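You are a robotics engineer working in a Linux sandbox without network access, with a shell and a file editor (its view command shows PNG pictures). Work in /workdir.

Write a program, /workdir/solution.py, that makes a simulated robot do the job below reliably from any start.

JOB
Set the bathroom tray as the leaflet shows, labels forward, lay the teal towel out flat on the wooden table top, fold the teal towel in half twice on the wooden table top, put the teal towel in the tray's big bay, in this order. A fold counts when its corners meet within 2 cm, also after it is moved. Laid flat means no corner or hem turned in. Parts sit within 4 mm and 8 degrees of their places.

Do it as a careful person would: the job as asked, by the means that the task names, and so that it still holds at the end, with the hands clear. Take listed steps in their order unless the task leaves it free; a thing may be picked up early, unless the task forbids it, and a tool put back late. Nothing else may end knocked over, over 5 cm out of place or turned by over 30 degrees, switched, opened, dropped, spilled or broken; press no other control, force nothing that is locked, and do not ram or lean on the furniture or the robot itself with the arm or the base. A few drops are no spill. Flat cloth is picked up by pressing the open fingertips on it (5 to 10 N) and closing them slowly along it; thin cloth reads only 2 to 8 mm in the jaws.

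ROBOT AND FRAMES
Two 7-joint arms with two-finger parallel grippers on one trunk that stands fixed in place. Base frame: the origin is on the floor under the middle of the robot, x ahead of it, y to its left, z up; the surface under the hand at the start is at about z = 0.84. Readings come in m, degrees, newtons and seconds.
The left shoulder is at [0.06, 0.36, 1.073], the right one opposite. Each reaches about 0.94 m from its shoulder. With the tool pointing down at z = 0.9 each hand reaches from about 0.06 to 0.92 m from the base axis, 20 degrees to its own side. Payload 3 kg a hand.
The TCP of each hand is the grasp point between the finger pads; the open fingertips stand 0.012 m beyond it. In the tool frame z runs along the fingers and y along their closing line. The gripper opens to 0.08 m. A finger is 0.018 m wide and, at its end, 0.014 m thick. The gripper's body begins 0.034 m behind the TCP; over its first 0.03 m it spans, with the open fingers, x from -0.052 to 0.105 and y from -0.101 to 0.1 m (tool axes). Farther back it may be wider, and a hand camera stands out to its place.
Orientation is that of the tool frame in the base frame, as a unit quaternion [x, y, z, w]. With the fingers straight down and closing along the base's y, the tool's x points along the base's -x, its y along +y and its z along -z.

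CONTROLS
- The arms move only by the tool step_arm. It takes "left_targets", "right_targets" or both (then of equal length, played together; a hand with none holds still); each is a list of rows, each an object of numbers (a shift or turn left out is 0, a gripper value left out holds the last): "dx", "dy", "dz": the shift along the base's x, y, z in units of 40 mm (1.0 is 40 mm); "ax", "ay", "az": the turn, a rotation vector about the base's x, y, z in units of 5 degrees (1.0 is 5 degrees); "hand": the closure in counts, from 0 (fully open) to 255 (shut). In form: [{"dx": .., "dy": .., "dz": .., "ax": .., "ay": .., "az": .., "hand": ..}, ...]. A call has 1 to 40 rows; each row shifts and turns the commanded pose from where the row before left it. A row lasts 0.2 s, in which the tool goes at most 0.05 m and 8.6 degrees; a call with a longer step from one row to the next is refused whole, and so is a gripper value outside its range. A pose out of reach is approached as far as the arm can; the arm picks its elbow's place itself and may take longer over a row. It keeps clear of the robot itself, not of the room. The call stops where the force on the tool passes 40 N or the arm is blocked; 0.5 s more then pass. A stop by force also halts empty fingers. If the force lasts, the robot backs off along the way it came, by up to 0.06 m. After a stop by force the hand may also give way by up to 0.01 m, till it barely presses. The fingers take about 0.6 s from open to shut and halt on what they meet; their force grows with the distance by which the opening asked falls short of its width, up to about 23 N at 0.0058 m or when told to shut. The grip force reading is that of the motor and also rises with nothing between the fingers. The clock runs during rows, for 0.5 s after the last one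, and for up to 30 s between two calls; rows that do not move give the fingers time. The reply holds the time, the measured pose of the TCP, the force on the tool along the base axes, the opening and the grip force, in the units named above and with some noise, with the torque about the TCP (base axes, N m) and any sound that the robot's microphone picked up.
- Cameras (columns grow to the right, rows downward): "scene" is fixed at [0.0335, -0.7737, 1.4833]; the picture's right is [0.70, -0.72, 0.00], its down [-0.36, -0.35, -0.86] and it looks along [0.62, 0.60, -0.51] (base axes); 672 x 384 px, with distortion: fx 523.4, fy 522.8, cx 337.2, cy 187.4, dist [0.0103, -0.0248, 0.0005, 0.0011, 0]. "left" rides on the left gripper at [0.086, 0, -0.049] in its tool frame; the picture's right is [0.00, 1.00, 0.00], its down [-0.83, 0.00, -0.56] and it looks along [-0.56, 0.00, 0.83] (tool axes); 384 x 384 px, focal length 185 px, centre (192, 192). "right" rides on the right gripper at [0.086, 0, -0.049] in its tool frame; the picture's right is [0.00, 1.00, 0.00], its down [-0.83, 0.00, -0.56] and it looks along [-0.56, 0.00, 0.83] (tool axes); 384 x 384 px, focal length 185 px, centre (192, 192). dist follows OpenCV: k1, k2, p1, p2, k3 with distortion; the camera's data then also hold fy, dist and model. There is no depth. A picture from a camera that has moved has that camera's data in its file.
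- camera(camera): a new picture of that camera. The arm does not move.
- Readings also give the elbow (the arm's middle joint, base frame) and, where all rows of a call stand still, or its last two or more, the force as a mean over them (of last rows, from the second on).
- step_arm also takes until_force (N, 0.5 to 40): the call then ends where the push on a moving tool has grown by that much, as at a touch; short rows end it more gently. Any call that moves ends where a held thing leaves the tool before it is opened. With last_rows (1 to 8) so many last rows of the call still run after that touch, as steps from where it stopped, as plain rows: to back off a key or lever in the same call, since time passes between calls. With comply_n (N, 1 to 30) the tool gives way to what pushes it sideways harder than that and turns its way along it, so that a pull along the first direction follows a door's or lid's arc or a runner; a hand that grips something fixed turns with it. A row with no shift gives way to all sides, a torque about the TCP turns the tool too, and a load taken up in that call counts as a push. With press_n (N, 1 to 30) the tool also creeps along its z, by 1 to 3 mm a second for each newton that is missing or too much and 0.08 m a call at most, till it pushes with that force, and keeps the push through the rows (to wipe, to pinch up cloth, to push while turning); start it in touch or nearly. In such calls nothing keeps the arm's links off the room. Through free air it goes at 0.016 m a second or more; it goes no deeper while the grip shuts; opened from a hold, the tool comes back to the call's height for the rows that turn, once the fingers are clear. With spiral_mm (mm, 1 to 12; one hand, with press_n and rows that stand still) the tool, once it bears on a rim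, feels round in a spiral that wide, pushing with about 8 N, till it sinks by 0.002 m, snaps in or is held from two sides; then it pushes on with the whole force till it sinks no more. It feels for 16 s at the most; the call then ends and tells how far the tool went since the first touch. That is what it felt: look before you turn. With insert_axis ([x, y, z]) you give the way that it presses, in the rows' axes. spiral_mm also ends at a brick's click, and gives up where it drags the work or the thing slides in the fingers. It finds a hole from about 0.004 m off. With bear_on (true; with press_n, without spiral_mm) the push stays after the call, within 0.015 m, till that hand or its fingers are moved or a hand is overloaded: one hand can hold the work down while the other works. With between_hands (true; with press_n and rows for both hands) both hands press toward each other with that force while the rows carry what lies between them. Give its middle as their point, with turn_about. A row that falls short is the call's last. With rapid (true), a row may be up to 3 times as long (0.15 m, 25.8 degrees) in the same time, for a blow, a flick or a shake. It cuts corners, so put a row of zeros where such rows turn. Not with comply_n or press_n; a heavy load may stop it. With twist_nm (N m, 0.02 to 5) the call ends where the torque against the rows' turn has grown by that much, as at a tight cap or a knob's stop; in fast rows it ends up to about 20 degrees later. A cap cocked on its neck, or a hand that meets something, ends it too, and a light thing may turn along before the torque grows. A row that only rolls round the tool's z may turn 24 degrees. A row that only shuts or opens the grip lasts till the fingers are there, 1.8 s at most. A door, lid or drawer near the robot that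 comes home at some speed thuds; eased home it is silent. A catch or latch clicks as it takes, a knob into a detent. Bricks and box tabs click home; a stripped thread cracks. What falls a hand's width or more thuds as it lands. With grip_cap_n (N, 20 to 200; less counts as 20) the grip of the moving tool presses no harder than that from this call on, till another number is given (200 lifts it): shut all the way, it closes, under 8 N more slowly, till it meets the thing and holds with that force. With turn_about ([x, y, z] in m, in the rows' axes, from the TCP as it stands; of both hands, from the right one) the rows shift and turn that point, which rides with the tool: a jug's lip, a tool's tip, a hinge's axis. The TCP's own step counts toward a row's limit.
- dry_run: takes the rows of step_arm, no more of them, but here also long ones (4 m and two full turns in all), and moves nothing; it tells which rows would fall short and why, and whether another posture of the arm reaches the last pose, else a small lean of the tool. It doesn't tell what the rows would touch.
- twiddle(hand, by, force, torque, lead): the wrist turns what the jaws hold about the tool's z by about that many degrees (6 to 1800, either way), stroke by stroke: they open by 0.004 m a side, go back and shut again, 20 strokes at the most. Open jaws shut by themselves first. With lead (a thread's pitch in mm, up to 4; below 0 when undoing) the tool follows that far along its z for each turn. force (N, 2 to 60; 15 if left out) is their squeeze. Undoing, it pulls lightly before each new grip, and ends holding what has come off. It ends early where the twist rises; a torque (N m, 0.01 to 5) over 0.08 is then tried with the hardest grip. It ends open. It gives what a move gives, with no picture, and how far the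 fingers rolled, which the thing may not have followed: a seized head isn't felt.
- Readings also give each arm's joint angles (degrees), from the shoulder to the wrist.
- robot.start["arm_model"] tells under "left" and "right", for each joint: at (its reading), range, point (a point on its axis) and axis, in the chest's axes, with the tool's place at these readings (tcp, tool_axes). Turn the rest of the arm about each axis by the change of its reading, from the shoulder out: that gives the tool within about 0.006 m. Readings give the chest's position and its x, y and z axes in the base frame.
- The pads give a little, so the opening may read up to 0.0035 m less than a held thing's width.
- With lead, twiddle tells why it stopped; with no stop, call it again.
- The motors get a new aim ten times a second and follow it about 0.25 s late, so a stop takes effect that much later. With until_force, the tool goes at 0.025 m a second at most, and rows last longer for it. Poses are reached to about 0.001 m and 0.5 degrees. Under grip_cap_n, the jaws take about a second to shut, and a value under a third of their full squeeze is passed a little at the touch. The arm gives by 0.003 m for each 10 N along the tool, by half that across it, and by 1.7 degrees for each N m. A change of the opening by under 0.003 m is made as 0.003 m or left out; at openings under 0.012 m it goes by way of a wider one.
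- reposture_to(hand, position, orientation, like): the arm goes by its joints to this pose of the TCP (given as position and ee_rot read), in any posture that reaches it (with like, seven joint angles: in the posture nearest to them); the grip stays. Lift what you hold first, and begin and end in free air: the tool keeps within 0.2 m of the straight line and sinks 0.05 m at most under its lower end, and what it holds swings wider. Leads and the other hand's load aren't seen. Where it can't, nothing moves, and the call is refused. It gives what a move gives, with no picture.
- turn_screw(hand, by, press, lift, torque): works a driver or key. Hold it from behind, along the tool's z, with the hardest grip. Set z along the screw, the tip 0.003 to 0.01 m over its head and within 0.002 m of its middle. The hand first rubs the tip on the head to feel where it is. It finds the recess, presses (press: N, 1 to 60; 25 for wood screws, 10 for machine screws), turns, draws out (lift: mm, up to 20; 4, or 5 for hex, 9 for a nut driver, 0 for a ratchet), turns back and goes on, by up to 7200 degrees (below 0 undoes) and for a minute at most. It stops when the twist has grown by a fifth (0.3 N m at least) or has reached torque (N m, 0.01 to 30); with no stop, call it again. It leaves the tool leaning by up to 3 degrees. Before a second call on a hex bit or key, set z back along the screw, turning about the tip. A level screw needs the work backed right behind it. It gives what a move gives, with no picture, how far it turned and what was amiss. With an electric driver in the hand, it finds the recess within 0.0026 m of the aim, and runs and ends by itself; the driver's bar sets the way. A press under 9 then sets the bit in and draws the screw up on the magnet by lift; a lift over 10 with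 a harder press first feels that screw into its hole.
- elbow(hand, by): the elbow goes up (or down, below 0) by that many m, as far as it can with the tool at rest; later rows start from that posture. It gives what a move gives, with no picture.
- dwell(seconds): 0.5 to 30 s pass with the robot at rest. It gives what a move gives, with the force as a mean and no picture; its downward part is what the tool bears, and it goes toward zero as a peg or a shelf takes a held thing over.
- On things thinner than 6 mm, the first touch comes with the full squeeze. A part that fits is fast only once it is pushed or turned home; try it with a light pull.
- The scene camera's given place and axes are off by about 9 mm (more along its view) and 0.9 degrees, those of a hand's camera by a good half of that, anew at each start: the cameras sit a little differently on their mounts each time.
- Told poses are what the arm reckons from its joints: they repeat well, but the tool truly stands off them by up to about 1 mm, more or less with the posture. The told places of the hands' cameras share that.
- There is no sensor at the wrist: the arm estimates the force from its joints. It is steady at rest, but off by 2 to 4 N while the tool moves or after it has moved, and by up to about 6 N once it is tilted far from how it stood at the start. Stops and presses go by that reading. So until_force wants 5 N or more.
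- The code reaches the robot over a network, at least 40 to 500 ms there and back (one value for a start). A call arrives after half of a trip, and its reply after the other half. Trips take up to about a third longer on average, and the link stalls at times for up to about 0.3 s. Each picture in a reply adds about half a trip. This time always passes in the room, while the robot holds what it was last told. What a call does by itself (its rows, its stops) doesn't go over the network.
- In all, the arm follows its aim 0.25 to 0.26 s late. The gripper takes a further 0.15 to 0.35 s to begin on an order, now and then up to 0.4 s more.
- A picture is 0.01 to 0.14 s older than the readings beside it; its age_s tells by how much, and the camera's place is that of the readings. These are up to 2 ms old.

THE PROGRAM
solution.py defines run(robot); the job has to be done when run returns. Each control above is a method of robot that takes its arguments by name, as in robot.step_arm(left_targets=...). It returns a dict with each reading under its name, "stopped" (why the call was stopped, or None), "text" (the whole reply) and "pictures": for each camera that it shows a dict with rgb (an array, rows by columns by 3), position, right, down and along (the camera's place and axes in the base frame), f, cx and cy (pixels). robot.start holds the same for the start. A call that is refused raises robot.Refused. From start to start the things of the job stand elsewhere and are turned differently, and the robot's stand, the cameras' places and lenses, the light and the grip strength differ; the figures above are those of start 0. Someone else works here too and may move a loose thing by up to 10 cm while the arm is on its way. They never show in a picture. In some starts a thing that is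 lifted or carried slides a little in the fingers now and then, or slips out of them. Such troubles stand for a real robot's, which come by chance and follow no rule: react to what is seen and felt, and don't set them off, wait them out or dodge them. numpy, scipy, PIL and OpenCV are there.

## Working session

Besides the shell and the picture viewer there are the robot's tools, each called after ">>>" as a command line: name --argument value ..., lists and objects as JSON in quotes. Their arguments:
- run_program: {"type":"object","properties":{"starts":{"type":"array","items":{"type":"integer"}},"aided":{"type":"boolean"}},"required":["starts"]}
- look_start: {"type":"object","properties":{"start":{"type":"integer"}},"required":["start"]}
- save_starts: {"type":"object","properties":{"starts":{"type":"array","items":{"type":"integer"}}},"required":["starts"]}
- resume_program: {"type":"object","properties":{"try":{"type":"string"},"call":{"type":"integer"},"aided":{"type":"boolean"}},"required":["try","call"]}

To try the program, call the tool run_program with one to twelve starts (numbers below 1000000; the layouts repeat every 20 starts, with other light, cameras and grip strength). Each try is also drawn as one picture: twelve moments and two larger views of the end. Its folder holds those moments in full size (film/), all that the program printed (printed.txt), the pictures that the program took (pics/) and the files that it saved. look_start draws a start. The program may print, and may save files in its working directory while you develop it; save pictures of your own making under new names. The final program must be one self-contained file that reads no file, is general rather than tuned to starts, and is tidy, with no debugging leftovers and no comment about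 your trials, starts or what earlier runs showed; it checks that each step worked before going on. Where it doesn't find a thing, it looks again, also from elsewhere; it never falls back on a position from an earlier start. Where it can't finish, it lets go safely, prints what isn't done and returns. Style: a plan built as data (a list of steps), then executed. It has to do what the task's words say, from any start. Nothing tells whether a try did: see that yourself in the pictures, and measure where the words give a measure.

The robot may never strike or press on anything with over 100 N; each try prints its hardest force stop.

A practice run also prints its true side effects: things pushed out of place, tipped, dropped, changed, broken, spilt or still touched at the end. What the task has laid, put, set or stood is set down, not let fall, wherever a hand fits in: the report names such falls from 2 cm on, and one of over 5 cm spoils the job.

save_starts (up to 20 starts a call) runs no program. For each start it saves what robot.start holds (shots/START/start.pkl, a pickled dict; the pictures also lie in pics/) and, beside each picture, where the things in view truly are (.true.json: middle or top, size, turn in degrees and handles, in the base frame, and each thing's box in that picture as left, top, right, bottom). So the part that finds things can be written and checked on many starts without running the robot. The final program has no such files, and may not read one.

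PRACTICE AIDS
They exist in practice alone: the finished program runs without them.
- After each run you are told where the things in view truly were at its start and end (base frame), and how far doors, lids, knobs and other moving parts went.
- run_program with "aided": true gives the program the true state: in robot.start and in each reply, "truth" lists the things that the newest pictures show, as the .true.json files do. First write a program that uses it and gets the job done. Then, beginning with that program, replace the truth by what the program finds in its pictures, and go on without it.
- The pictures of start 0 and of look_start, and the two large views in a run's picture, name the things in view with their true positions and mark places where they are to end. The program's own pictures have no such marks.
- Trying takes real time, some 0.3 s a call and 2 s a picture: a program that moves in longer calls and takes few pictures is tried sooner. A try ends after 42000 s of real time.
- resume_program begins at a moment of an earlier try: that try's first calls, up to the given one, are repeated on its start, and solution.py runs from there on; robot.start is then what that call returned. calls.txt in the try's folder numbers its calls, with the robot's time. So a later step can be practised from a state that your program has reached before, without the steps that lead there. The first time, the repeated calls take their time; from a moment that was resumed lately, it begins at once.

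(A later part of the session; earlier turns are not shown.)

```bash
cd /workdir; cat dev/find.py dev/room.py
```

```text
TRAY_OUTLINE = slab(0.28, 0.30, 0.008)
BAY_OUTLINE = slab(0.264, 0.192) + [0.0, -0.046]
TRAY_FLOOR, STRIP_TOP, TRAY_RIM = 0.006, 0.0275, 0.030
STRIP_Y = 0.0985
HOLES = ((0.110, 0.017), (0.068, 0.017), (0.026, 0.017), (-0.028, 0.028))
CAP, LABEL_BAND, LABEL_HALF_ARC = disc(0.011), (0.0303, 0.0677), 68
BOTTLE_TINTS = {"orange": (0.6, -1.0), "green": (-1.2, -0.4), "pink": (1.8, 0.8)}
RIM_WEIGHT = {"orange": 0.5, "green": 0.7, "pink": 0.7, "blue": 0.5, "yellow": 1.5, "white": 0.5}
PAD_SIDE, PAD_TIP = 0.0091, 0.0092


@dataclass(frozen=True, eq=False)
class Part:
    """A part of the set. A bottle's turn is the way that its label faces."""
    name: str
    kind: str
    colour: str
    size: tuple  # length, width and height
    face: float  # the height at which its top edge shows
    grip: float  # the height of the TCP over its foot when it is held
    seat: tuple  # its place in the tray's frame, as the leaflet shows it
    sink: float  # how deep it goes into its seat

    @property
    def outline(self):
        return disc(self.size[0] / 2) if self.kind != "bar" else slab(*self.size[:2], 0.007)

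    @property
    def height(self):
        return self.size[2]

    @property
    def is_tall(self):
        return self.height > 0.05

    @property
    def top(self):
        """The height of the middle of its upper side."""
        return 0.0105 if self is DISH else self.height

    @property
    def held(self):
        """Its width between the fingers."""
        return 0.022 if self.kind == "bottle" else self.size[1]

    @property
    def opening(self):
        return self.held + (0.018 if self.is_tall else 0.014)

    def offsets(self, step):
        """The yaws against its turn at which the fingers can close on it."""
        return range(0, 360, 180 if self.kind == "bar" else step)

    def solids(self, place, lowest=0.0):
        levels = [((self.outline, lowest), (self.outline, self.height))]
        if self.kind == "bottle":
            levels = [((self.outline, lowest), (self.outline, 0.071), (CAP, 0.077)), ((CAP, 0.077), (CAP, self.face))]
        return [placed(solid(*level), place) for level in levels]

    def marks(self, view, place, hidden):
        """Points on those of the part's edges that show well in this view, and their normals in the picture."""
        def ring(outline, z):
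            return view.outline([placed(solid((outline, z)), place)], 2.5)

        def only(mark, keep):
            return mark[0][keep], mark[1][keep]

        tops = {"bottle": CAP, "cup": disc(0.0232), "bar": slab(self.size[0] - 0.0012, self.size[1] - 0.001, 0.007)}
        marks = [ring(tops.get(self.kind, self.outline), self.face)]
        if self.kind in ("bottle", "cup"):
            wall = view.outline(self.solids(place), 2.5)
            marks.append(only(wall, np.abs(local(wall[0], place)[:, 2] - 0.0595) < 0.0345))
        for z in LABEL_BAND if self.kind == "bottle" else ():
            arc = ring(self.outline, z)
            marks.append(only(arc, local(arc[0], place)[:, :2] @ unit(local(view.origin, place)[0, :2]) > 0.006))
        points, normals = (np.vstack(both) for both in zip(*marks))
        return only((points, normals), view.sample(hidden, view.pixels(points)[None])[0] < 0.5)

    def coat(self, view, place):
        """The pixels that show the part's outside."""
        covered = view.mask(*self.solids(place))
        if self.kind == "cup" and local(view.origin, place)[0, 2] > self.height:
            covered &= ~view.mask(placed(solid((disc(0.0232), self.height)), place))
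        return covered

    def colour_in(self, view):
        """How surely each pixel shows this part, with its label or its inside."""
        own = view.colour(self.colour)
        if self.kind == "bottle":
            return np.maximum(own, view.colour("label"))
        if self.kind == "cup":
            blobs = cv2.morphologyEx(np.uint8(own > 0.4), cv2.MORPH_CLOSE, np.ones((5, 5)))
            for blob in cv2.findContours(blobs, cv2.RETR_EXTERNAL, cv2.CHAIN_APPROX_SIMPLE)[0]:
                cv2.fillConvexPoly(blobs, cv2.convexHull(blob), 1)
            return np.maximum(own, cv2.erode(blobs, np.ones((3, 3))))
        return own


ORANGE, GREEN, PINK = (
    Part(f"{colour} bottle", "bottle", colour, (0.032, 0.032, 0.096), 0.095, 0.092, (x, STRIP_Y, TRAY_FLOOR, 180.0), 0.0215)
    for colour, (x, _) in zip(("orange", "green", "pink"), HOLES))
DISH = Part("soap dish", "bar", "white", (0.072, 0.046, 0.020), 0.020, 0.0212, (-0.1038, STRIP_Y, 0.0225, 90.0), 0.005)
SOAP = Part("soap", "bar", "yellow", (0.052, 0.030, 0.020), 0.0178, 0.0232, (-0.1038, STRIP_Y, 0.033, 90.0), 0.0095)
MUG = Part("mug", "cup", "blue", (0.054, 0.054, 0.082), 0.082, 0.076, (HOLES[3][0], STRIP_Y, TRAY_FLOOR, 0.0), 0.0215)
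COVER = Part("mug cover", "lid", "white", (0.060, 0.060, 0.016), 0.016, 0.016, (HOLES[3][0], STRIP_Y, 0.076, 0.0), 0.012)
PARTS = (ORANGE, GREEN, PINK, MUG, SOAP, DISH, COVER)


def local(points, place):
    """The points in the frame of a thing that stands at this place."""
    points = np.atleast_2d(points) - place[:3]
    return placed(points @ leaning(place[4:]) if is_askew(place) else points, (0.0, 0.0, 0.0, -place[3]))


def depth_inside(outline, xy):
    """How far the point lies inside the outline; negative outside."""
    return cv2.pointPolygonTest(np.float32(outline * 1000), (xy[0] * 1000.0, xy[1] * 1000.0), True) / 1000


class Chart:
    """A grid over a level patch of the room, for looking at pictures as from straight above."""

    def __init__(self, low, high, cell):
        self.low, self.cell = np.array(low, float), cell
        self.xy = np.stack(np.meshgrid(*(np.arange(a, b, cell) for a, b in zip(low, high)), indexing="ij"), -1)

    def of(self, view, image, z):
        return view.sample(image, view.pixels(np.dstack([self.xy, np.full(self.xy.shape[:2], z)])))

    def place(self, index):
        return self.low + np.asarray(index) * self.cell

    def mask(self, outline):
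        covered = np.zeros(self.xy.shape[:2], np.uint8)
        cv2.fillPoly(covered, [np.round((outline - self.low)[:, ::-1] / self.cell * 16).astype(np.int32)], 1, shift=4)
        return covered > 0


def spot_tray(view):
    """The tray's rough place, or None: a brown frame of its size with dark holes along one side."""
    chart, stencil = Chart((0.1, -0.6), (1.0, 0.6), 0.003), Chart((-0.225, -0.225), (0.226, 0.226), 0.003)
    brown = np.nan_to_num(chart.of(view, view.colour("brown"), TABLE + STRIP_TOP), nan=0.4)
    scores = []
    for turn in range(-44, 45, 4):
        inner, frame, outer = (stencil.mask(turned(slab(0.28 + k, 0.30 + k), turn)) for k in (-0.04, 0.0, 0.03))
        template = (frame & ~inner) / (frame & ~inner).sum() - (outer & ~frame) / (outer & ~frame).sum()
        match = cv2.filter2D(brown, -1, template.astype(np.float32), borderType=cv2.BORDER_CONSTANT)
        scores.append((match.max(), *chart.place(np.unravel_index(match.argmax(), match.shape)), TABLE, turn))
    return np.array(max(scores)[1:]) if max(scores)[0] > 0.45 else None


def pad_marks(view):
    """Points on the outer edges and tips of the dark finger pads, and their normals in the picture."""
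    half, spread = view.opening / 2, np.linspace(0.0, 1.0, 6)
    side = np.c_[np.full(6, 0.009), np.full(6, half + PAD_SIDE), 0.007 - 0.010 * spread]
    tip = np.c_[np.full(6, 0.009), half + 0.002 + 0.005 * spread, np.full(6, PAD_TIP)]
    points = np.vstack([side, side * [1, -1, 1], tip, tip * [1, -1, 1]])
    return view.tcp + points @ view.tool.T, np.repeat([[1.0, 0.0], [-1.0, 0.0], [0.0, -1.0], [0.0, -1.0]], 6, 0)


def fit_tray(views, tray, mount=None, reaches=(20, 12, 6, 4, 3, 2)):
    """Fits the tray's place to its edges, and the camera's mount too if a guess of it is given.

    Returns the place, the mount and the share of the holes' rims that was met."""
    rims = [solid((disc(radius) + [x, STRIP_Y], STRIP_TOP)) for x, radius in HOLES]
    frame = solid((TRAY_OUTLINE, 0.001), (TRAY_OUTLINE, TRAY_RIM - 0.002))
    x = np.r_[tray[0], tray[1], tray[3], 0.0, 0.0, [] if mount is None else mount]
    scale = np.r_[0.001, 0.001, 0.3, 1.0, 1.0, [0.001] * 3, [0.003] * 3][:len(x)]
    darks = [-np.log(view.rgb[..., 1] + 15.0) for view in views]
    images = [(np.where(view.free & (view.colour("white", "blue", "pink", "green") < 0.3), dark, np.nan), view.colour("brown"))
              for view, dark in zip(views, darks)]

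    def adopt(x):
        for view in views if mount is not None else ():
            view.set_mount(x[5:])
        return np.array([x[0], x[1], TABLE, x[2]])

    def errors(x):
        place = adopt(x)
        gaps = [np.sum((view.pixels(points if kind == "pad" else placed(points, place)) - found) * normals, 1)
                + {"rim": x[3], "frame": x[4], "pad": x[3]}[kind] for view, kind, points, normals, found, _ in marks]
        return np.concatenate([gap * mark[5] for gap, mark in zip(gaps, marks)] + [x[3:] / scale[3:] / 5])

    for reach in reaches:
        place, marks, in_sight = adopt(x), [], 0
        for view, dark, (rim_image, frame_image) in zip(views, darks, images):
            shapes = [("frame", frame_image, min(1.0, reach / 14) ** 2, view.outline([placed(frame, place)], 5.0))]
            if reach <= 6:
                shapes += [("rim", rim_image, 1.0, view.outline([placed(rim, place)], 2.0)) for rim in rims]
            if reach <= 4 and mount is not None:
                shapes.append(("pad", np.maximum(dark, -4.3), 1.0, pad_marks(view)))
            for kind, image, weight, (points, normals) in shapes:
                found, fall, seen = view.edges(image, points, normals, 2 * reach if kind == "pad" else reach)
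                clear = fall > 0.12
                in_sight += seen.sum() * (kind == "rim")
                marks.append((view, kind, (points if kind == "pad" else local(points, place))[clear], normals[clear],
                              found[clear], math.sqrt(weight) * np.minimum(fall[clear] / 0.4, 1.0)))
        x = optimize.least_squares(errors, x, loss="cauchy", f_scale=reach / 6, x_scale=scale, max_nfev=15).x
    on_rim = np.concatenate([np.full(len(mark[2]), mark[1] == "rim") for mark in marks])
    met = np.sum(np.abs(errors(x)[:len(on_rim)][on_rim]) < 0.5)
    return adopt(x), x[5:], met / max(in_sight, 60)


def spot_part(views, part, chart, base, hidden):
    """The likeliest few rough places of the part on the chart.

    For each view, hidden marks the pixels that other things take up."""
    size = np.abs(part.outline).max() + 0.02
    size -= size % chart.cell
    stencil = Chart((-size, -size), (size + 1e-4, size + 1e-4), chart.cell)
    top = CAP if part.kind == "bottle" else part.outline
    levels = [(top, 1.0), (part.outline, 0.75), (part.outline, 0.4)] if part.is_tall else [(top, 1.0)]
    images = [[np.where(mask, np.nan, image) for image in (view.colour(part.colour), part.colour_in(view))]
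              for view, mask in zip(views, hidden)]

    def layer(which, share):
        seen = np.array([chart.of(view, image[which], base + share * part.height) for view, image in zip(views, images)])
        return (np.nansum(seen, 0) + 0.003) / (np.isfinite(seen).sum(0) + 0.01)

    def mean_over(image, mask):
        return cv2.filter2D(np.float32(image), -1, np.float32(mask / mask.sum()))

    layers = [layer(int(part.kind == "cup" or share < 0.7), share) for _, share in levels]
    turns, matches = range(0, 180, 10) if part.kind == "bar" else [0], []
    for turn in turns:
        match = np.mean([mean_over(image, stencil.mask(turned(outline, turn)))
                         for image, (outline, _) in zip(layers, levels)], 0)
        if len(levels) == 1:
            inside = stencil.mask(turned(top, turn))
            match -= mean_over(layers[0], ndimage.binary_dilation(inside, iterations=round(0.008 / chart.cell)) & ~inside)
        matches.append(match)
    best, places = np.max(matches, 0), []
    while len(places) < 4 and best.max() > 0.3:
        index = np.unravel_index(best.argmax(), best.shape)
        places.append(np.r_[chart.place(index), base, turns[np.argmax([match[index] for match in matches])]])
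        best[np.linalg.norm(chart.xy - places[-1][:2], axis=2) < 0.018] = 0.0
    return places


def likeness(views, part, place, hidden):
    """How well the part's silhouette at this place sets its colour off from what is around it, from 0 to 1."""
    sums = np.zeros((3, 2))
    for view, mask in zip(views, hidden):
        whole, inside = (view.mask(*part.solids(place, lowest)) for lowest in (0.0, 0.3 * part.height))
        around = ndimage.binary_dilation(whole, iterations=6) & ~ndimage.binary_dilation(whole, iterations=1)
        own, cap = view.colour(part.colour), view.mask(part.solids(place)[-1])
        for k, (zone, image) in enumerate(((inside, part.colour_in(view)), (cap, own), (around, own))):
            values = image[zone & view.free & ~mask]
            sums[k] += values.sum(), len(values)
    inside, cap, around = sums[:, 0] / (sums[:, 1] + (30, 10, 10))
    return (min(inside, 1.5 * cap) if part.kind == "bottle" else inside) - around


class Template:
    """The edges by which a part at about this place is known in these views: sharp ones, and the rim of its colour."""

    def __init__(self, views, part, place, hidden, lowest=0.0):
        self.sharp = [(view, *part.marks(view, place, mask)) for view, mask in zip(views, hidden)]
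        self.rims = [(view, *view.outline(part.solids(place, lowest), 2.5), np.where(mask, np.nan, part.colour_in(view)))
                     for view, mask in zip(views, hidden)]

    def scores(self, moved):
        """How sharp the edges are, and how well the colour's rim is met, for each of the ways in which the points are moved."""
        sharp, rim = [], []
        for view, points, normals in self.sharp:
            if len(points):
                pixels = view.pixels(moved(points))
                slope = sum(view.sample(view.slopes[k], pixels) * normals[:, k, None] for k in (0, 1))
                sharp.append(np.nan_to_num(np.sqrt(np.linalg.norm(slope, axis=2) + 0.05), nan=0.4))
        for view, points, normals, colour in self.rims:
            pixels = view.pixels(moved(points))
            rim.append(np.nan_to_num(view.sample(colour, pixels - 1.5 * normals) - view.sample(colour, pixels + 1.5 * normals), nan=0.2))
        rim = np.hstack(rim)
        sharp = np.hstack([np.zeros((len(rim), 5)), *sharp])
        return sharp.mean(1), rim.mean(1)


def grid(*ticks):
    return np.stack(np.meshgrid(*ticks, indexing="ij"), -1).reshape(-1, len(ticks))


def fit_part(views, part, place, hidden, window=0.012):
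    """Shifts and turns the part to where its edges best meet those of the pictures; also tells how sharp they are."""
    place = place.copy()
    for step, count in ((0.001, round(window / 0.001)), (0.0005, 3), (0.0002, 3)):
        ticks = np.arange(-count, count + 1) * step
        shifts, template = grid(ticks, ticks, [0.0]), Template(views, part, place, hidden, 0.25 * part.height)
        options = []
        for turn in np.arange(-3, 4) * step * 2000 if part.kind == "bar" else [0.0]:
            sharp, rim = template.scores(lambda points: placed(points - place[:3], (*place[:3], turn)) + shifts[:, None])
            score = sharp + RIM_WEIGHT[part.colour] * rim - 2e-4 * np.linalg.norm(shifts, axis=1) - 1e-7 * abs(turn)
            options.append((score.max(), sharp[score.argmax()], *shifts[score.argmax()], turn))
        place += max(options)[2:]
    return place, max(options)[1]


def climb(score, place, part, scales):
    """Shifts the part and turns it about its middle, in ever smaller steps, while its score rises."""
    steps, best = np.diag([0.001, 0.001, 0.001, 2.0 * (part.kind == "bar"), 2.0, 2.0]), score(place)
    middle = np.array([[0.0, 0.0, part.height / 2]])
    for scale, step in itertools.product(scales, np.vstack([steps, -steps])):
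        while True:
            moved = place + scale * step
            moved[:3] += scale * step[:3] + (placed(middle, place) - placed(middle, moved))[0]
            if np.linalg.norm(moved[4:]) > 105.0 or (value := score(moved)) <= best:
                break
            place, best = moved, value
    return best, tuple(place)


def sunk(part, place):
    """How deep the part would reach into the table."""
    return max(TABLE - np.vstack(part.solids(place))[:, 2].min(), 0.0)


def spot_askew(views, part, chart, hidden):
    """The few places and leans at which the part's silhouettes best cover its colour."""
    own = [np.where(mask, np.nan, view.colour(part.colour)) for view, mask in zip(views, hidden)]
    coats = [np.maximum(image, part.colour_in(view)) if part.kind == "bottle" else image for view, image in zip(views, own)]
    gains = [np.nan_to_num(2.0 * coat - 1.0) / (part.size[0] * max(part.size[1:]) * len(views)) for coat in coats]
    heights = TABLE + np.arange(0.012, 0.055, 0.008)
    layers = [np.mean([np.nan_to_num(chart.of(view, image, z), nan=0.3) for view, image in zip(views, own)], 0) for z in heights]
    body, found = ndimage.gaussian_filter(layers, (0, 5, 5)), []

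    def cover(place):
        areas = [gain[part.coat(view, place)].sum() * (np.linalg.norm(view.origin - middle) / view.focal) ** 2 for view, gain in zip(views, gains)]
        return sum(areas) - 30 * sunk(part, place)

    while len(found) < 3 and body.max() > 0.3:
        level, *index = np.unravel_index(body.argmax(), body.shape)
        middle = np.r_[chart.place(index), heights[level]]
        body[:, np.linalg.norm(chart.xy - middle[:2], axis=2) < 0.07] = 0.0
        starts = [np.r_[middle - leaning(tilt * towards(angle))[:, 2] * part.height / 2, 1.5 * angle, tilt * towards(angle)]
                  for tilt in ((45.0, 88.0) if part.is_tall else (25.0,)) for angle in range(0, 360, 45)]
        found.append(np.array(max(climb(cover, start, part, (8, 4, 2, 1)) for start in starts)[1]))
    return found


def fit_askew(views, part, place, hidden):
    """Like fit_part, for a part that may lean or lie any way."""
    for scales in ((2, 1, 1), (1, 0.5, 0.5)):
        template, origin = Template(views, part, place, hidden), place

        def scores(moved):
            return np.ravel(template.scores(lambda points: placed(local(points, origin), moved)[None]))

        place = np.array(climb(lambda moved: scores(moved) @ (1.0, RIM_WEIGHT[part.colour]) - 30 * sunk(part, moved), place, part, scales)[1])
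    return place, scores(place)[0]


def label_band(view, part, place, hidden):
    """For each degree round the bottle: how squarely the camera sees it, how much it looks like paper, and its tint."""
    outward = disc(1.0, 360)
    wall = np.array([np.c_[place[:2] + 0.016 * outward, np.full(360, place[2] + z)]
                     for z in np.linspace(LABEL_BAND[0] + 0.004, LABEL_BAND[1] - 0.005, 12)])
    sight = view.origin - wall[6]
    layers = np.dstack([view.colour("label") - view.colour(part.colour), view.tones[..., :2] @ BOTTLE_TINTS[part.colour]])
    band = view.sample(np.where(hidden[..., None], np.nan, layers), view.pixels(wall))
    seen = np.isfinite(band).all(2)
    paper, tint = (np.where(seen[..., None], band, 0.0).sum(0) / np.maximum(seen.sum(0), 1)[:, None]).T
    facing = np.sum(sight[:, :2] * outward, 1) / np.linalg.norm(sight, axis=1)
    return np.maximum(facing - 0.2, 0.0) / np.linalg.norm(sight, axis=1) * (seen.sum(0) >= 8), paper, tint


def label_heading(views, part, place, hidden):
    """The way that the bottle's label faces, and whether an upright edge of it was seen squarely."""
    angles = np.arange(360.0)
    bands = [label_band(view, part, fit_part([view], part, place, [mask], 0.003)[0], mask) for view, mask in zip(views, hidden)]
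    votes = sum(weight * (paper - 0.15) for weight, paper, _ in bands)
    match = np.sign(LABEL_HALF_ARC - np.abs(wrap(angles[:, None] - angles))) @ votes
    rough = heading(disc(1.0, 360)[match >= match.max() - 0.02 * np.abs(votes).sum()].sum(0))
    edges = {-1: [], 1: []}
    for (weight, _, tint), side in itertools.product(bands, edges):
        step = side * sum(np.roll(tint, -k) - np.roll(tint, k) for k in range(1, 11)) / 10
        weight = np.minimum(np.roll(weight, 10), np.roll(weight, -10))
        offset = wrap(angles - rough - side * LABEL_HALF_ARC)
        best = np.argmax(ndimage.gaussian_filter1d(step * (weight > 0.05), 2.0, mode="wrap") * (np.abs(offset) <= 25))
        if step[best] > 0.2 and weight[best] > 0.3 and abs(offset[best]) < 25:
            edges[side].append((offset[best], weight[best] ** 2))
    offsets = [np.average([o for o, _ in seen], weights=[w for _, w in seen]) for seen in edges.values() if seen]
    return (rough + np.mean(offsets), True) if offsets else (rough, False)


def shell(x, y, up, spacing):
    """Points on the faces of a box, in the tool frame; up counts from the TCP toward the wrist."""
    ticks = [np.linspace(a, b, math.ceil((b - a) / spacing) + 1) for a, b in (x, y, up)]
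    grid = np.stack(np.meshgrid(*ticks, indexing="ij"), -1)
    face = np.ones(grid.shape[:3], bool)
    face[1:-1, 1:-1, 1:-1] = False
    return grid[face] * [1, 1, -1]


HAND_BODY = np.vstack([
    shell((-0.021, 0.021), (-0.103, 0.103), (0.034, 0.055), 0.016),
    shell((-0.027, 0.027), (-0.103, 0.103), (0.065, 0.085), 0.016),
    shell((-0.033, 0.033), (-0.103, 0.103), (0.10, 0.18), 0.018),
    shell((-0.052, -0.03), (-0.02, 0.02), (0.038, 0.056), 0.014),
    shell((0.03, 0.11), (-0.018, 0.018), (0.045, 0.09), 0.016),
    solid(*((disc(0.039 if up < 0.12 else 0.046, 16), -up) for up in np.arange(0.07, 0.21, 0.015)))])


def hand_points(*openings):
    """Points on the hand with its fingers at these openings, in the tool frame."""
    finger = np.vstack([shell((-0.009, 0.009), (0.0, 0.014), (-FINGERTIP, 0.008), 0.007),
                        shell((-0.011, 0.011), (0.006, 0.026), (0.018, 0.034), 0.011)])
    return np.vstack([HAND_BODY] + [(finger + [0.0, opening / 2, 0.0]) * [1, side, 1] for opening in openings for side in (1, -1)])


def block(place, size, rounding=0.0):
    """An upright prism with rounded corners that stands at this place."""
    return np.array([place[0], place[1], place[2] + size[2] / 2, *towards(place[3]), *np.divide(size, 2), rounding])


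def clearance(points, blocks):
    """The least distance of the points from the blocks, up to 0.02 m."""
    least, low, high = 0.02, points.min(0), points.max(0)
    for x, y, z, cos, sin, half_x, half_y, half_z, rounding in blocks:
        span = np.array([abs(cos) * half_x + abs(sin) * half_y, abs(sin) * half_x + abs(cos) * half_y, half_z]) + least
        if np.any(low > (x, y, z) + span) or np.any(high < (x, y, z) - span):
            continue
        dx, dy, dz = (points - (x, y, z)).T
        over_x = np.maximum(np.abs(cos * dx + sin * dy) - half_x + rounding, 0.0)
        over_y = np.maximum(np.abs(cos * dy - sin * dx) - half_y + rounding, 0.0)
        beside = np.maximum(np.hypot(over_x, over_y) - rounding, 0.0)
        least = min(least, np.hypot(beside, np.maximum(np.abs(dz) - half_z, 0.0)).min())
    return least


def pose_clearance(p, points, blocks):
    return clearance(p[:3] + points @ tool_axes(p).T, blocks)


def reachable(hand, p):
    if wrist_distance(hand, p) > WRIST_REACH + 0.003:
        return False
    bend, turn = wrist_angles(hand, p)
    return bend >= 12.0 and -200.0 <= turn <= 116.0


def leg_is_free(hand, a, b, points, blocks, margin):
    stops = math.ceil(np.linalg.norm((b - a)[:3]) / 0.015 + np.linalg.norm((b - a)[3:]) / 9.0)
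    return all(wrist_distance(hand, p) <= WRIST_REACH + 0.008 and pose_clearance(p, points, blocks) >= margin
               for p in np.linspace(a, b, stops + 1)[1:])


def bends(start, goal, load, blocks, stops):
    """The stops on the shortest level way on which the load, given by points about its place, keeps clear."""
    nodes = np.vstack([start, stops, goal])
    lengths = np.zeros((len(nodes), len(nodes)))
    for (i, a), (j, b) in itertools.combinations(enumerate(nodes), 2):
        length = np.linalg.norm(b - a)
        line = np.c_[np.linspace(a, b, math.ceil(length / 0.01) + 1), np.zeros(math.ceil(length / 0.01) + 1)]
        room = clearance((line[:, None] + load).reshape(-1, 3), blocks)
        lengths[i, j] = (room >= 0.0045) * (length + 0.02 + 10.0 * max(0.012 - room, 0.0))
    before = csgraph.dijkstra(lengths, directed=False, indices=0, return_predecessors=True)[1]
    way, node = [], before[-1]
    while node > 0:
        way, node = [nodes[node]] + way, before[node]
    return way


def route(hand, start, goal, points, blocks, load=None, stops=None):
    """The poses of the lowest free way from start to goal, or None. A load is carried round things by way of the stops."""
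    margin = 0.009 if load is None else 0.004
    ends = [min(margin, pose_clearance(p, points, blocks) - 0.001) for p in (start, goal)]
    for level in np.arange(min(start[2], goal[2]), max(start[2], goal[2], 1.12) + 0.02, 0.02):
        first, last = (shifted(p, dz=max(level - p[2], 0.0)) for p in (start, goal))
        ways = [[]]
        if load is not None:
            ways = [bends(first[:2], last[:2], load + [0.0, 0.0, level], blocks, stops)]
            ways += sorted(stops[:, None], key=lambda way: np.linalg.norm(way - [start[:2], goal[:2]], axis=1).sum())[:10]
        for way in ways:
            middle = [np.r_[xy, level, between[3:]] for xy, between in zip(way, np.linspace(first, last, len(way) + 2)[1:])]
            path = [start, first, *middle, last, goal]
            margins = [ends[0], *[max(min(ends), 0.003)] * (len(middle) + 1), ends[1]]
            if all(leg_is_free(hand, a, b, points, blocks, least) for a, b, least in zip(path, path[1:], margins)):
                return [b for a, b in zip(path, path[1:]) if np.any(a != b)] or [goal]
    return None


# Place and size in the tray's frame: its walls and its strip.
TRAY_BLOCKS = (((-0.136, 0.0, 0.0), (0.008, 0.30, TRAY_RIM)), ((0.136, 0.0, 0.0), (0.008, 0.30, TRAY_RIM)),
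               ((0.0, -0.146, 0.0), (0.28, 0.008, TRAY_RIM)), ((0.0, 0.101, 0.0), (0.28, 0.098, TRAY_RIM)))
# What the hands keep out of beside the tray: the scale's pan, its body, the tub and the laundry in it.
KEEP_OUT = (((0.264, 0.269, 0.206), (0.324, 0.334, 0.02), 0.0), ((0.264, 0.269, 0.19), (0.29, 0.30, 0.02), 0.0),
            ((0.261, 0.27, 0.0), (0.24, 0.21, 0.16), 0.01),
            ((-0.046, 0.301, 0.0), (0.27, 0.22, 0.098), 0.01), ((-0.04, 0.31, 0.0), (0.2, 0.16, 0.14), 0.05))
```

```bash
cd /workdir; cat dev/cloth.py dev/main.py dev/full.py
```

```text
TOWEL_LENGTH, TOWEL_WIDTH = 0.412, 0.29
OUTLINE_STEP = 0.002


@dataclass
class Corner:
    """A tip of the towel's outline; its flaw tells how little it looks like a flat corner of the cloth."""
    xy: np.ndarray
    ahead: np.ndarray
    behind: np.ndarray
    index: int
    flaw: float


@dataclass(frozen=True)
class Shape:
    """How the towel should lie: its sides, the height of its outline, and by how much a side may be off."""
    length: float
    width: float
    height: float
    leeway: float


class Cloth:
    """The towel and the table round it, as one view shows them from above."""

    def __init__(self, view, chart, z):
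        self.chart = chart
        teal = chart.of(view, view.colour("teal"), z)
        self.seen = np.isfinite(teal)
        self.wood = chart.of(view, view.colour("wood"), TABLE) > 0.5
        self.light = chart.of(view, view.tones[..., 2], z)
        patches = cv2.morphologyEx(np.uint8(teal > 0.5), cv2.MORPH_CLOSE, np.ones((5, 5)))
        contours = cv2.findContours(patches, cv2.RETR_EXTERNAL, cv2.CHAIN_APPROX_NONE)[0]
        contour = max(contours, key=cv2.contourArea, default=None)
        self.area = 0.0 if contour is None else cv2.contourArea(contour) * chart.cell ** 2
        if self.area < 0.0015:
            raise Setback("the towel was not found")
        ring = ndimage.gaussian_filter1d(chart.place(contour[:, 0, ::-1]), 1.5, axis=0, mode="wrap")
        run = np.cumsum(np.linalg.norm(ring - np.roll(ring, 1, 0), axis=1))
        self.outline = np.array([np.interp(np.arange(0.0, run[-1], OUTLINE_STEP), run, axis, period=run[-1]) for axis in ring.T]).T
        self.inside = chart.mask(self.outline)

    @property
    def middle(self):
        return self.chart.xy[self.inside].mean(0)

    @property
    def is_whole(self):
        """Whether all of the outline was in sight."""
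        return not np.any(ndimage.binary_dilation(self.inside, iterations=3) & ~self.seen)

    def near(self, xy, radius):
        return np.linalg.norm(self.chart.xy - xy, axis=2) < radius

    def is_bare(self, xy, radius):
        return self.wood[self.near(xy, radius)].mean() > 0.97

    def table_front(self):
        """The x of the table's front edge."""
        top = (self.wood | self.inside).sum(1) / np.maximum(self.seen.sum(1), 1)
        return self.chart.place((np.argmax(top > 0.5), 0))[0]

    def corner_at(self, index):
        middles, ways, crook = [], [], 0.0
        for sense in (1, -1):
            side = self.outline.take(index + sense * np.arange(4, 21), 0, mode="wrap")
            middles.append(side.mean(0))
            _, spread, axes = np.linalg.svd(side - middles[-1])
            ways.append(axes[0] * np.sign(axes[0] @ (side[-1] - side[0])))
            crook += spread[1] / math.sqrt(len(side))
        tip = self.outline[index]
        angle = wrap(heading(ways[1]) - heading(ways[0]))
        if 40.0 < angle < 140.0:
            tip = middles[0] + ways[0] * np.linalg.solve(np.c_[ways[0], -ways[1]], middles[1] - middles[0])[0]
        patch = self.near(tip + 0.025 * unit(ways[0] + ways[1]), 0.013) & self.seen
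        shading = self.light[patch].std() if patch.any() else 1.0
        flaw = abs(angle - 90.0) / 35 + crook / 0.004 + np.linalg.norm(tip - self.outline[index]) / 0.012 + shading / 0.12
        return Corner(tip, ways[0], ways[1], index, flaw)

    def corners(self):
        """The tips of the outline that are in sight, the likeliest corners first."""
        ahead, behind = (np.roll(self.outline, k, 0) - self.outline for k in (-12, 12))
        bulge = np.sum(ahead[:, ::-1] * [-1, 1] * behind, 1) > 0
        sharp = np.where(bulge, -np.linalg.norm(ahead - behind, axis=1), -1.0)
        tips = np.flatnonzero((sharp == ndimage.maximum_filter1d(sharp, 25, mode="wrap")) & (sharp > -0.043))
        found = [self.corner_at(index) for index in tips if self.seen[self.near(self.outline[index], 0.008)].all()]
        return sorted(found, key=lambda corner: corner.flaw)

    def tip_pairs(self):
        """The pairs of tips, in their order round the outline, with their flaw: how little they look like the ends of a hem."""
        found = []
        for first, second in itertools.permutations(self.corners(), 2):
            run = (second.index - first.index) % len(self.outline)
            chord = np.linalg.norm(second.xy - first.xy)
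            misfit = run * OUTLINE_STEP - chord + abs((TOWEL_WIDTH if chord < TOWEL_WIDTH + 0.025 else TOWEL_LENGTH) - chord)
            if run <= len(self.outline) / 2:
                found.append((first.flaw + second.flaw + misfit / 0.04, first, second))
        return sorted(found, key=lambda pair: pair[0])

    def spot_near(self, xy):
        """The place near this one that lies best inside the outline for both fingers to stand on the cloth."""
        depth = (ndimage.distance_transform_edt(self.inside) * self.chart.cell)[self.inside]
        spots = self.chart.xy[self.inside]
        distance = np.linalg.norm(spots - xy, axis=1)
        return spots[np.argmax(np.minimum(depth, 0.03) - 0.1 * distance - 3.0 * np.maximum(distance - 0.044, 0.0))]

    def quad(self):
        """The corners of a four-sided outline: near left, near right, far right and far left."""
        turn = wrap(cv2.minAreaRect(np.float32(self.outline * 1000))[2], 90.0)
        return [self.corner_at(int(np.argmax(self.outline @ towards(turn + angle)))) for angle in (135, 225, 315, 45)]

    def has_shape(self, shape):
        """Whether the outline is a rectangle of this size, with no corner or hem turned in or sticking out."""
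        tips = np.array([corner.xy for corner in self.quad()])
        sides = np.sort(np.linalg.norm(tips - np.roll(tips, 1, 0), axis=1))
        bow = max(abs(depth_inside(tips, xy)) for xy in self.outline)
        error = np.abs(sides - np.repeat([shape.width, shape.length], 2)).max()
        return error < shape.leeway and bow < 0.018 and self.area > 0.9 * shape.length * shape.width

    def tip_offset(self, xy):
        """How far from this place the tip lies that was seen there; none for a tip too blunt to be told again."""
        if np.linalg.norm(self.outline - xy, axis=1).min() > 0.02:
            raise Setback("the towel's corner is not where it should be")
        offsets = (corner.xy - xy for corner in self.corners())
        return next((offset for offset in offsets if np.linalg.norm(offset) < 0.015), np.zeros(2))

    def hem_offset(self, xy, inward):
        """How far inward of this place the outline passes."""
        along, aside = ((self.outline - xy) @ np.c_[inward, left_of(inward)]).T
        near = along[(np.abs(aside) < 0.012) & (np.abs(along) < 0.03)]
        if not len(near):
            raise Setback("the towel's hem is not where it should be")
        return near.min()


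LEAFLET_ORDER = (ORANGE, GREEN, PINK, DISH, SOAP, MUG, COVER)


@dataclass
class Step:
    """A step of the job: how it is done, whether its result holds, and how the hands come free after a setback."""
    name: str
    do: Callable
    holds: Callable
    recover: Callable
    tries: int


def make_plan(setter, folder):
    return [
        Step("find the tray and its parts", setter.survey, setter.knows_all, setter.let_go, 4),
        *(Step(f"set the {part.name}", partial(setter.set, part), partial(setter.is_seated, part), setter.recover, 5) for part in LEAFLET_ORDER),
        Step("check the tray", partial(setter.check, LEAFLET_ORDER), lambda: setter.checked, setter.recover, 4),
        Step("lay the towel flat", folder.lay_flat, folder.lies_flat, folder.let_go, 8),
        Step("fold the towel once", folder.fold_once, partial(folder.lies, STRIP), folder.let_go, 5),
        Step("fold the towel again", folder.fold_twice, partial(folder.lies, PACKET), folder.let_go, 5),
        Step("put the towel in the bay", folder.stow, folder.lies_stowed, folder.let_go, 5),
    ]


def execute(plan):
    """Does the steps in order and returns those that are left undone.

    After a setback it goes on from the last step whose result still holds."""
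    index, shaken = 0, False
    while index < len(plan):
        try:
            if shaken:
                plan[index].recover()
                index, shaken = next((k + 1 for k in range(index, -1, -1) if plan[k].holds()), 0), False
                continue
            plan[index].do()
            if not plan[index].holds():
                raise Setback("it did not come out right")
            print(f"done: {plan[index].name}")
            index += 1
        except Setback as setback:
            print(f"setback: {plan[index].name}: {setback}")
            plan[index].tries -= 1
            shaken = True
            if plan[index].tries <= 0:
                break
    return plan[index:]


def run(robot):
    arms = Arms(robot)
    eyes = Eyes(arms)
    setter = TraySetter(arms, eyes)
    undone = execute(make_plan(setter, TowelFolder(arms, eyes, setter)))
    for finish in (*(step.recover for step in undone[:1]), setter.park):
        try:
            finish()
        except Setback as setback:
            print(f"setback while clearing the hands: {setback}")
    print("not done: " + ", ".join(step.name for step in undone) if undone else "the job is done")
def print(*a): log('>>',*a)
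_si=Setback.__init__
def _sinit(s,*a):
    _si(s,*a); log('   RAISE',[f.name+':%d'%f.lineno for f in traceback.extract_stack()[-6:-1] if f.name!='g'])
Setback.__init__=_sinit
wrapm(TraySetter,'check',lambda s,r,p: log('CHECK t%.0f/%.0f'%(s.arms.now['time'],time.time()-_t0),*[terr(p,s.seat(p)) for p in PARTS]))
for _c in (TraySetter,TowelFolder): wrapm(_c,'let_go',None,lambda s: (log('   at',*[np.round(s.arms.pose(h)*[1e3,1e3,1e3,1,1,1]).astype(int) for h in HANDS],*[s.arms.width(h) for h in HANDS]),snap(s.arms,'fail')))
_mp=make_plan
def make_plan(*a):
    P=_mp(*a)
    for s in P[-4:]: s.tries=4
    return P
_c2=Arms.call
def _limit(s,c,**k):
    if time.time()-_t0>7000 and not MOCK: raise RuntimeError('real time is up')
    return _c2(s,c,**k)
Arms.call=_limit
_run=run
def run(robot):
    for t in robot.start.get('truth') or []: TR[t['name']]=t
    try: _run(robot)
    except Exception:
        log(traceback.format_exc())
        if MOCK: raise
    log('END real %.0f'%(time.time()-_t0))
```

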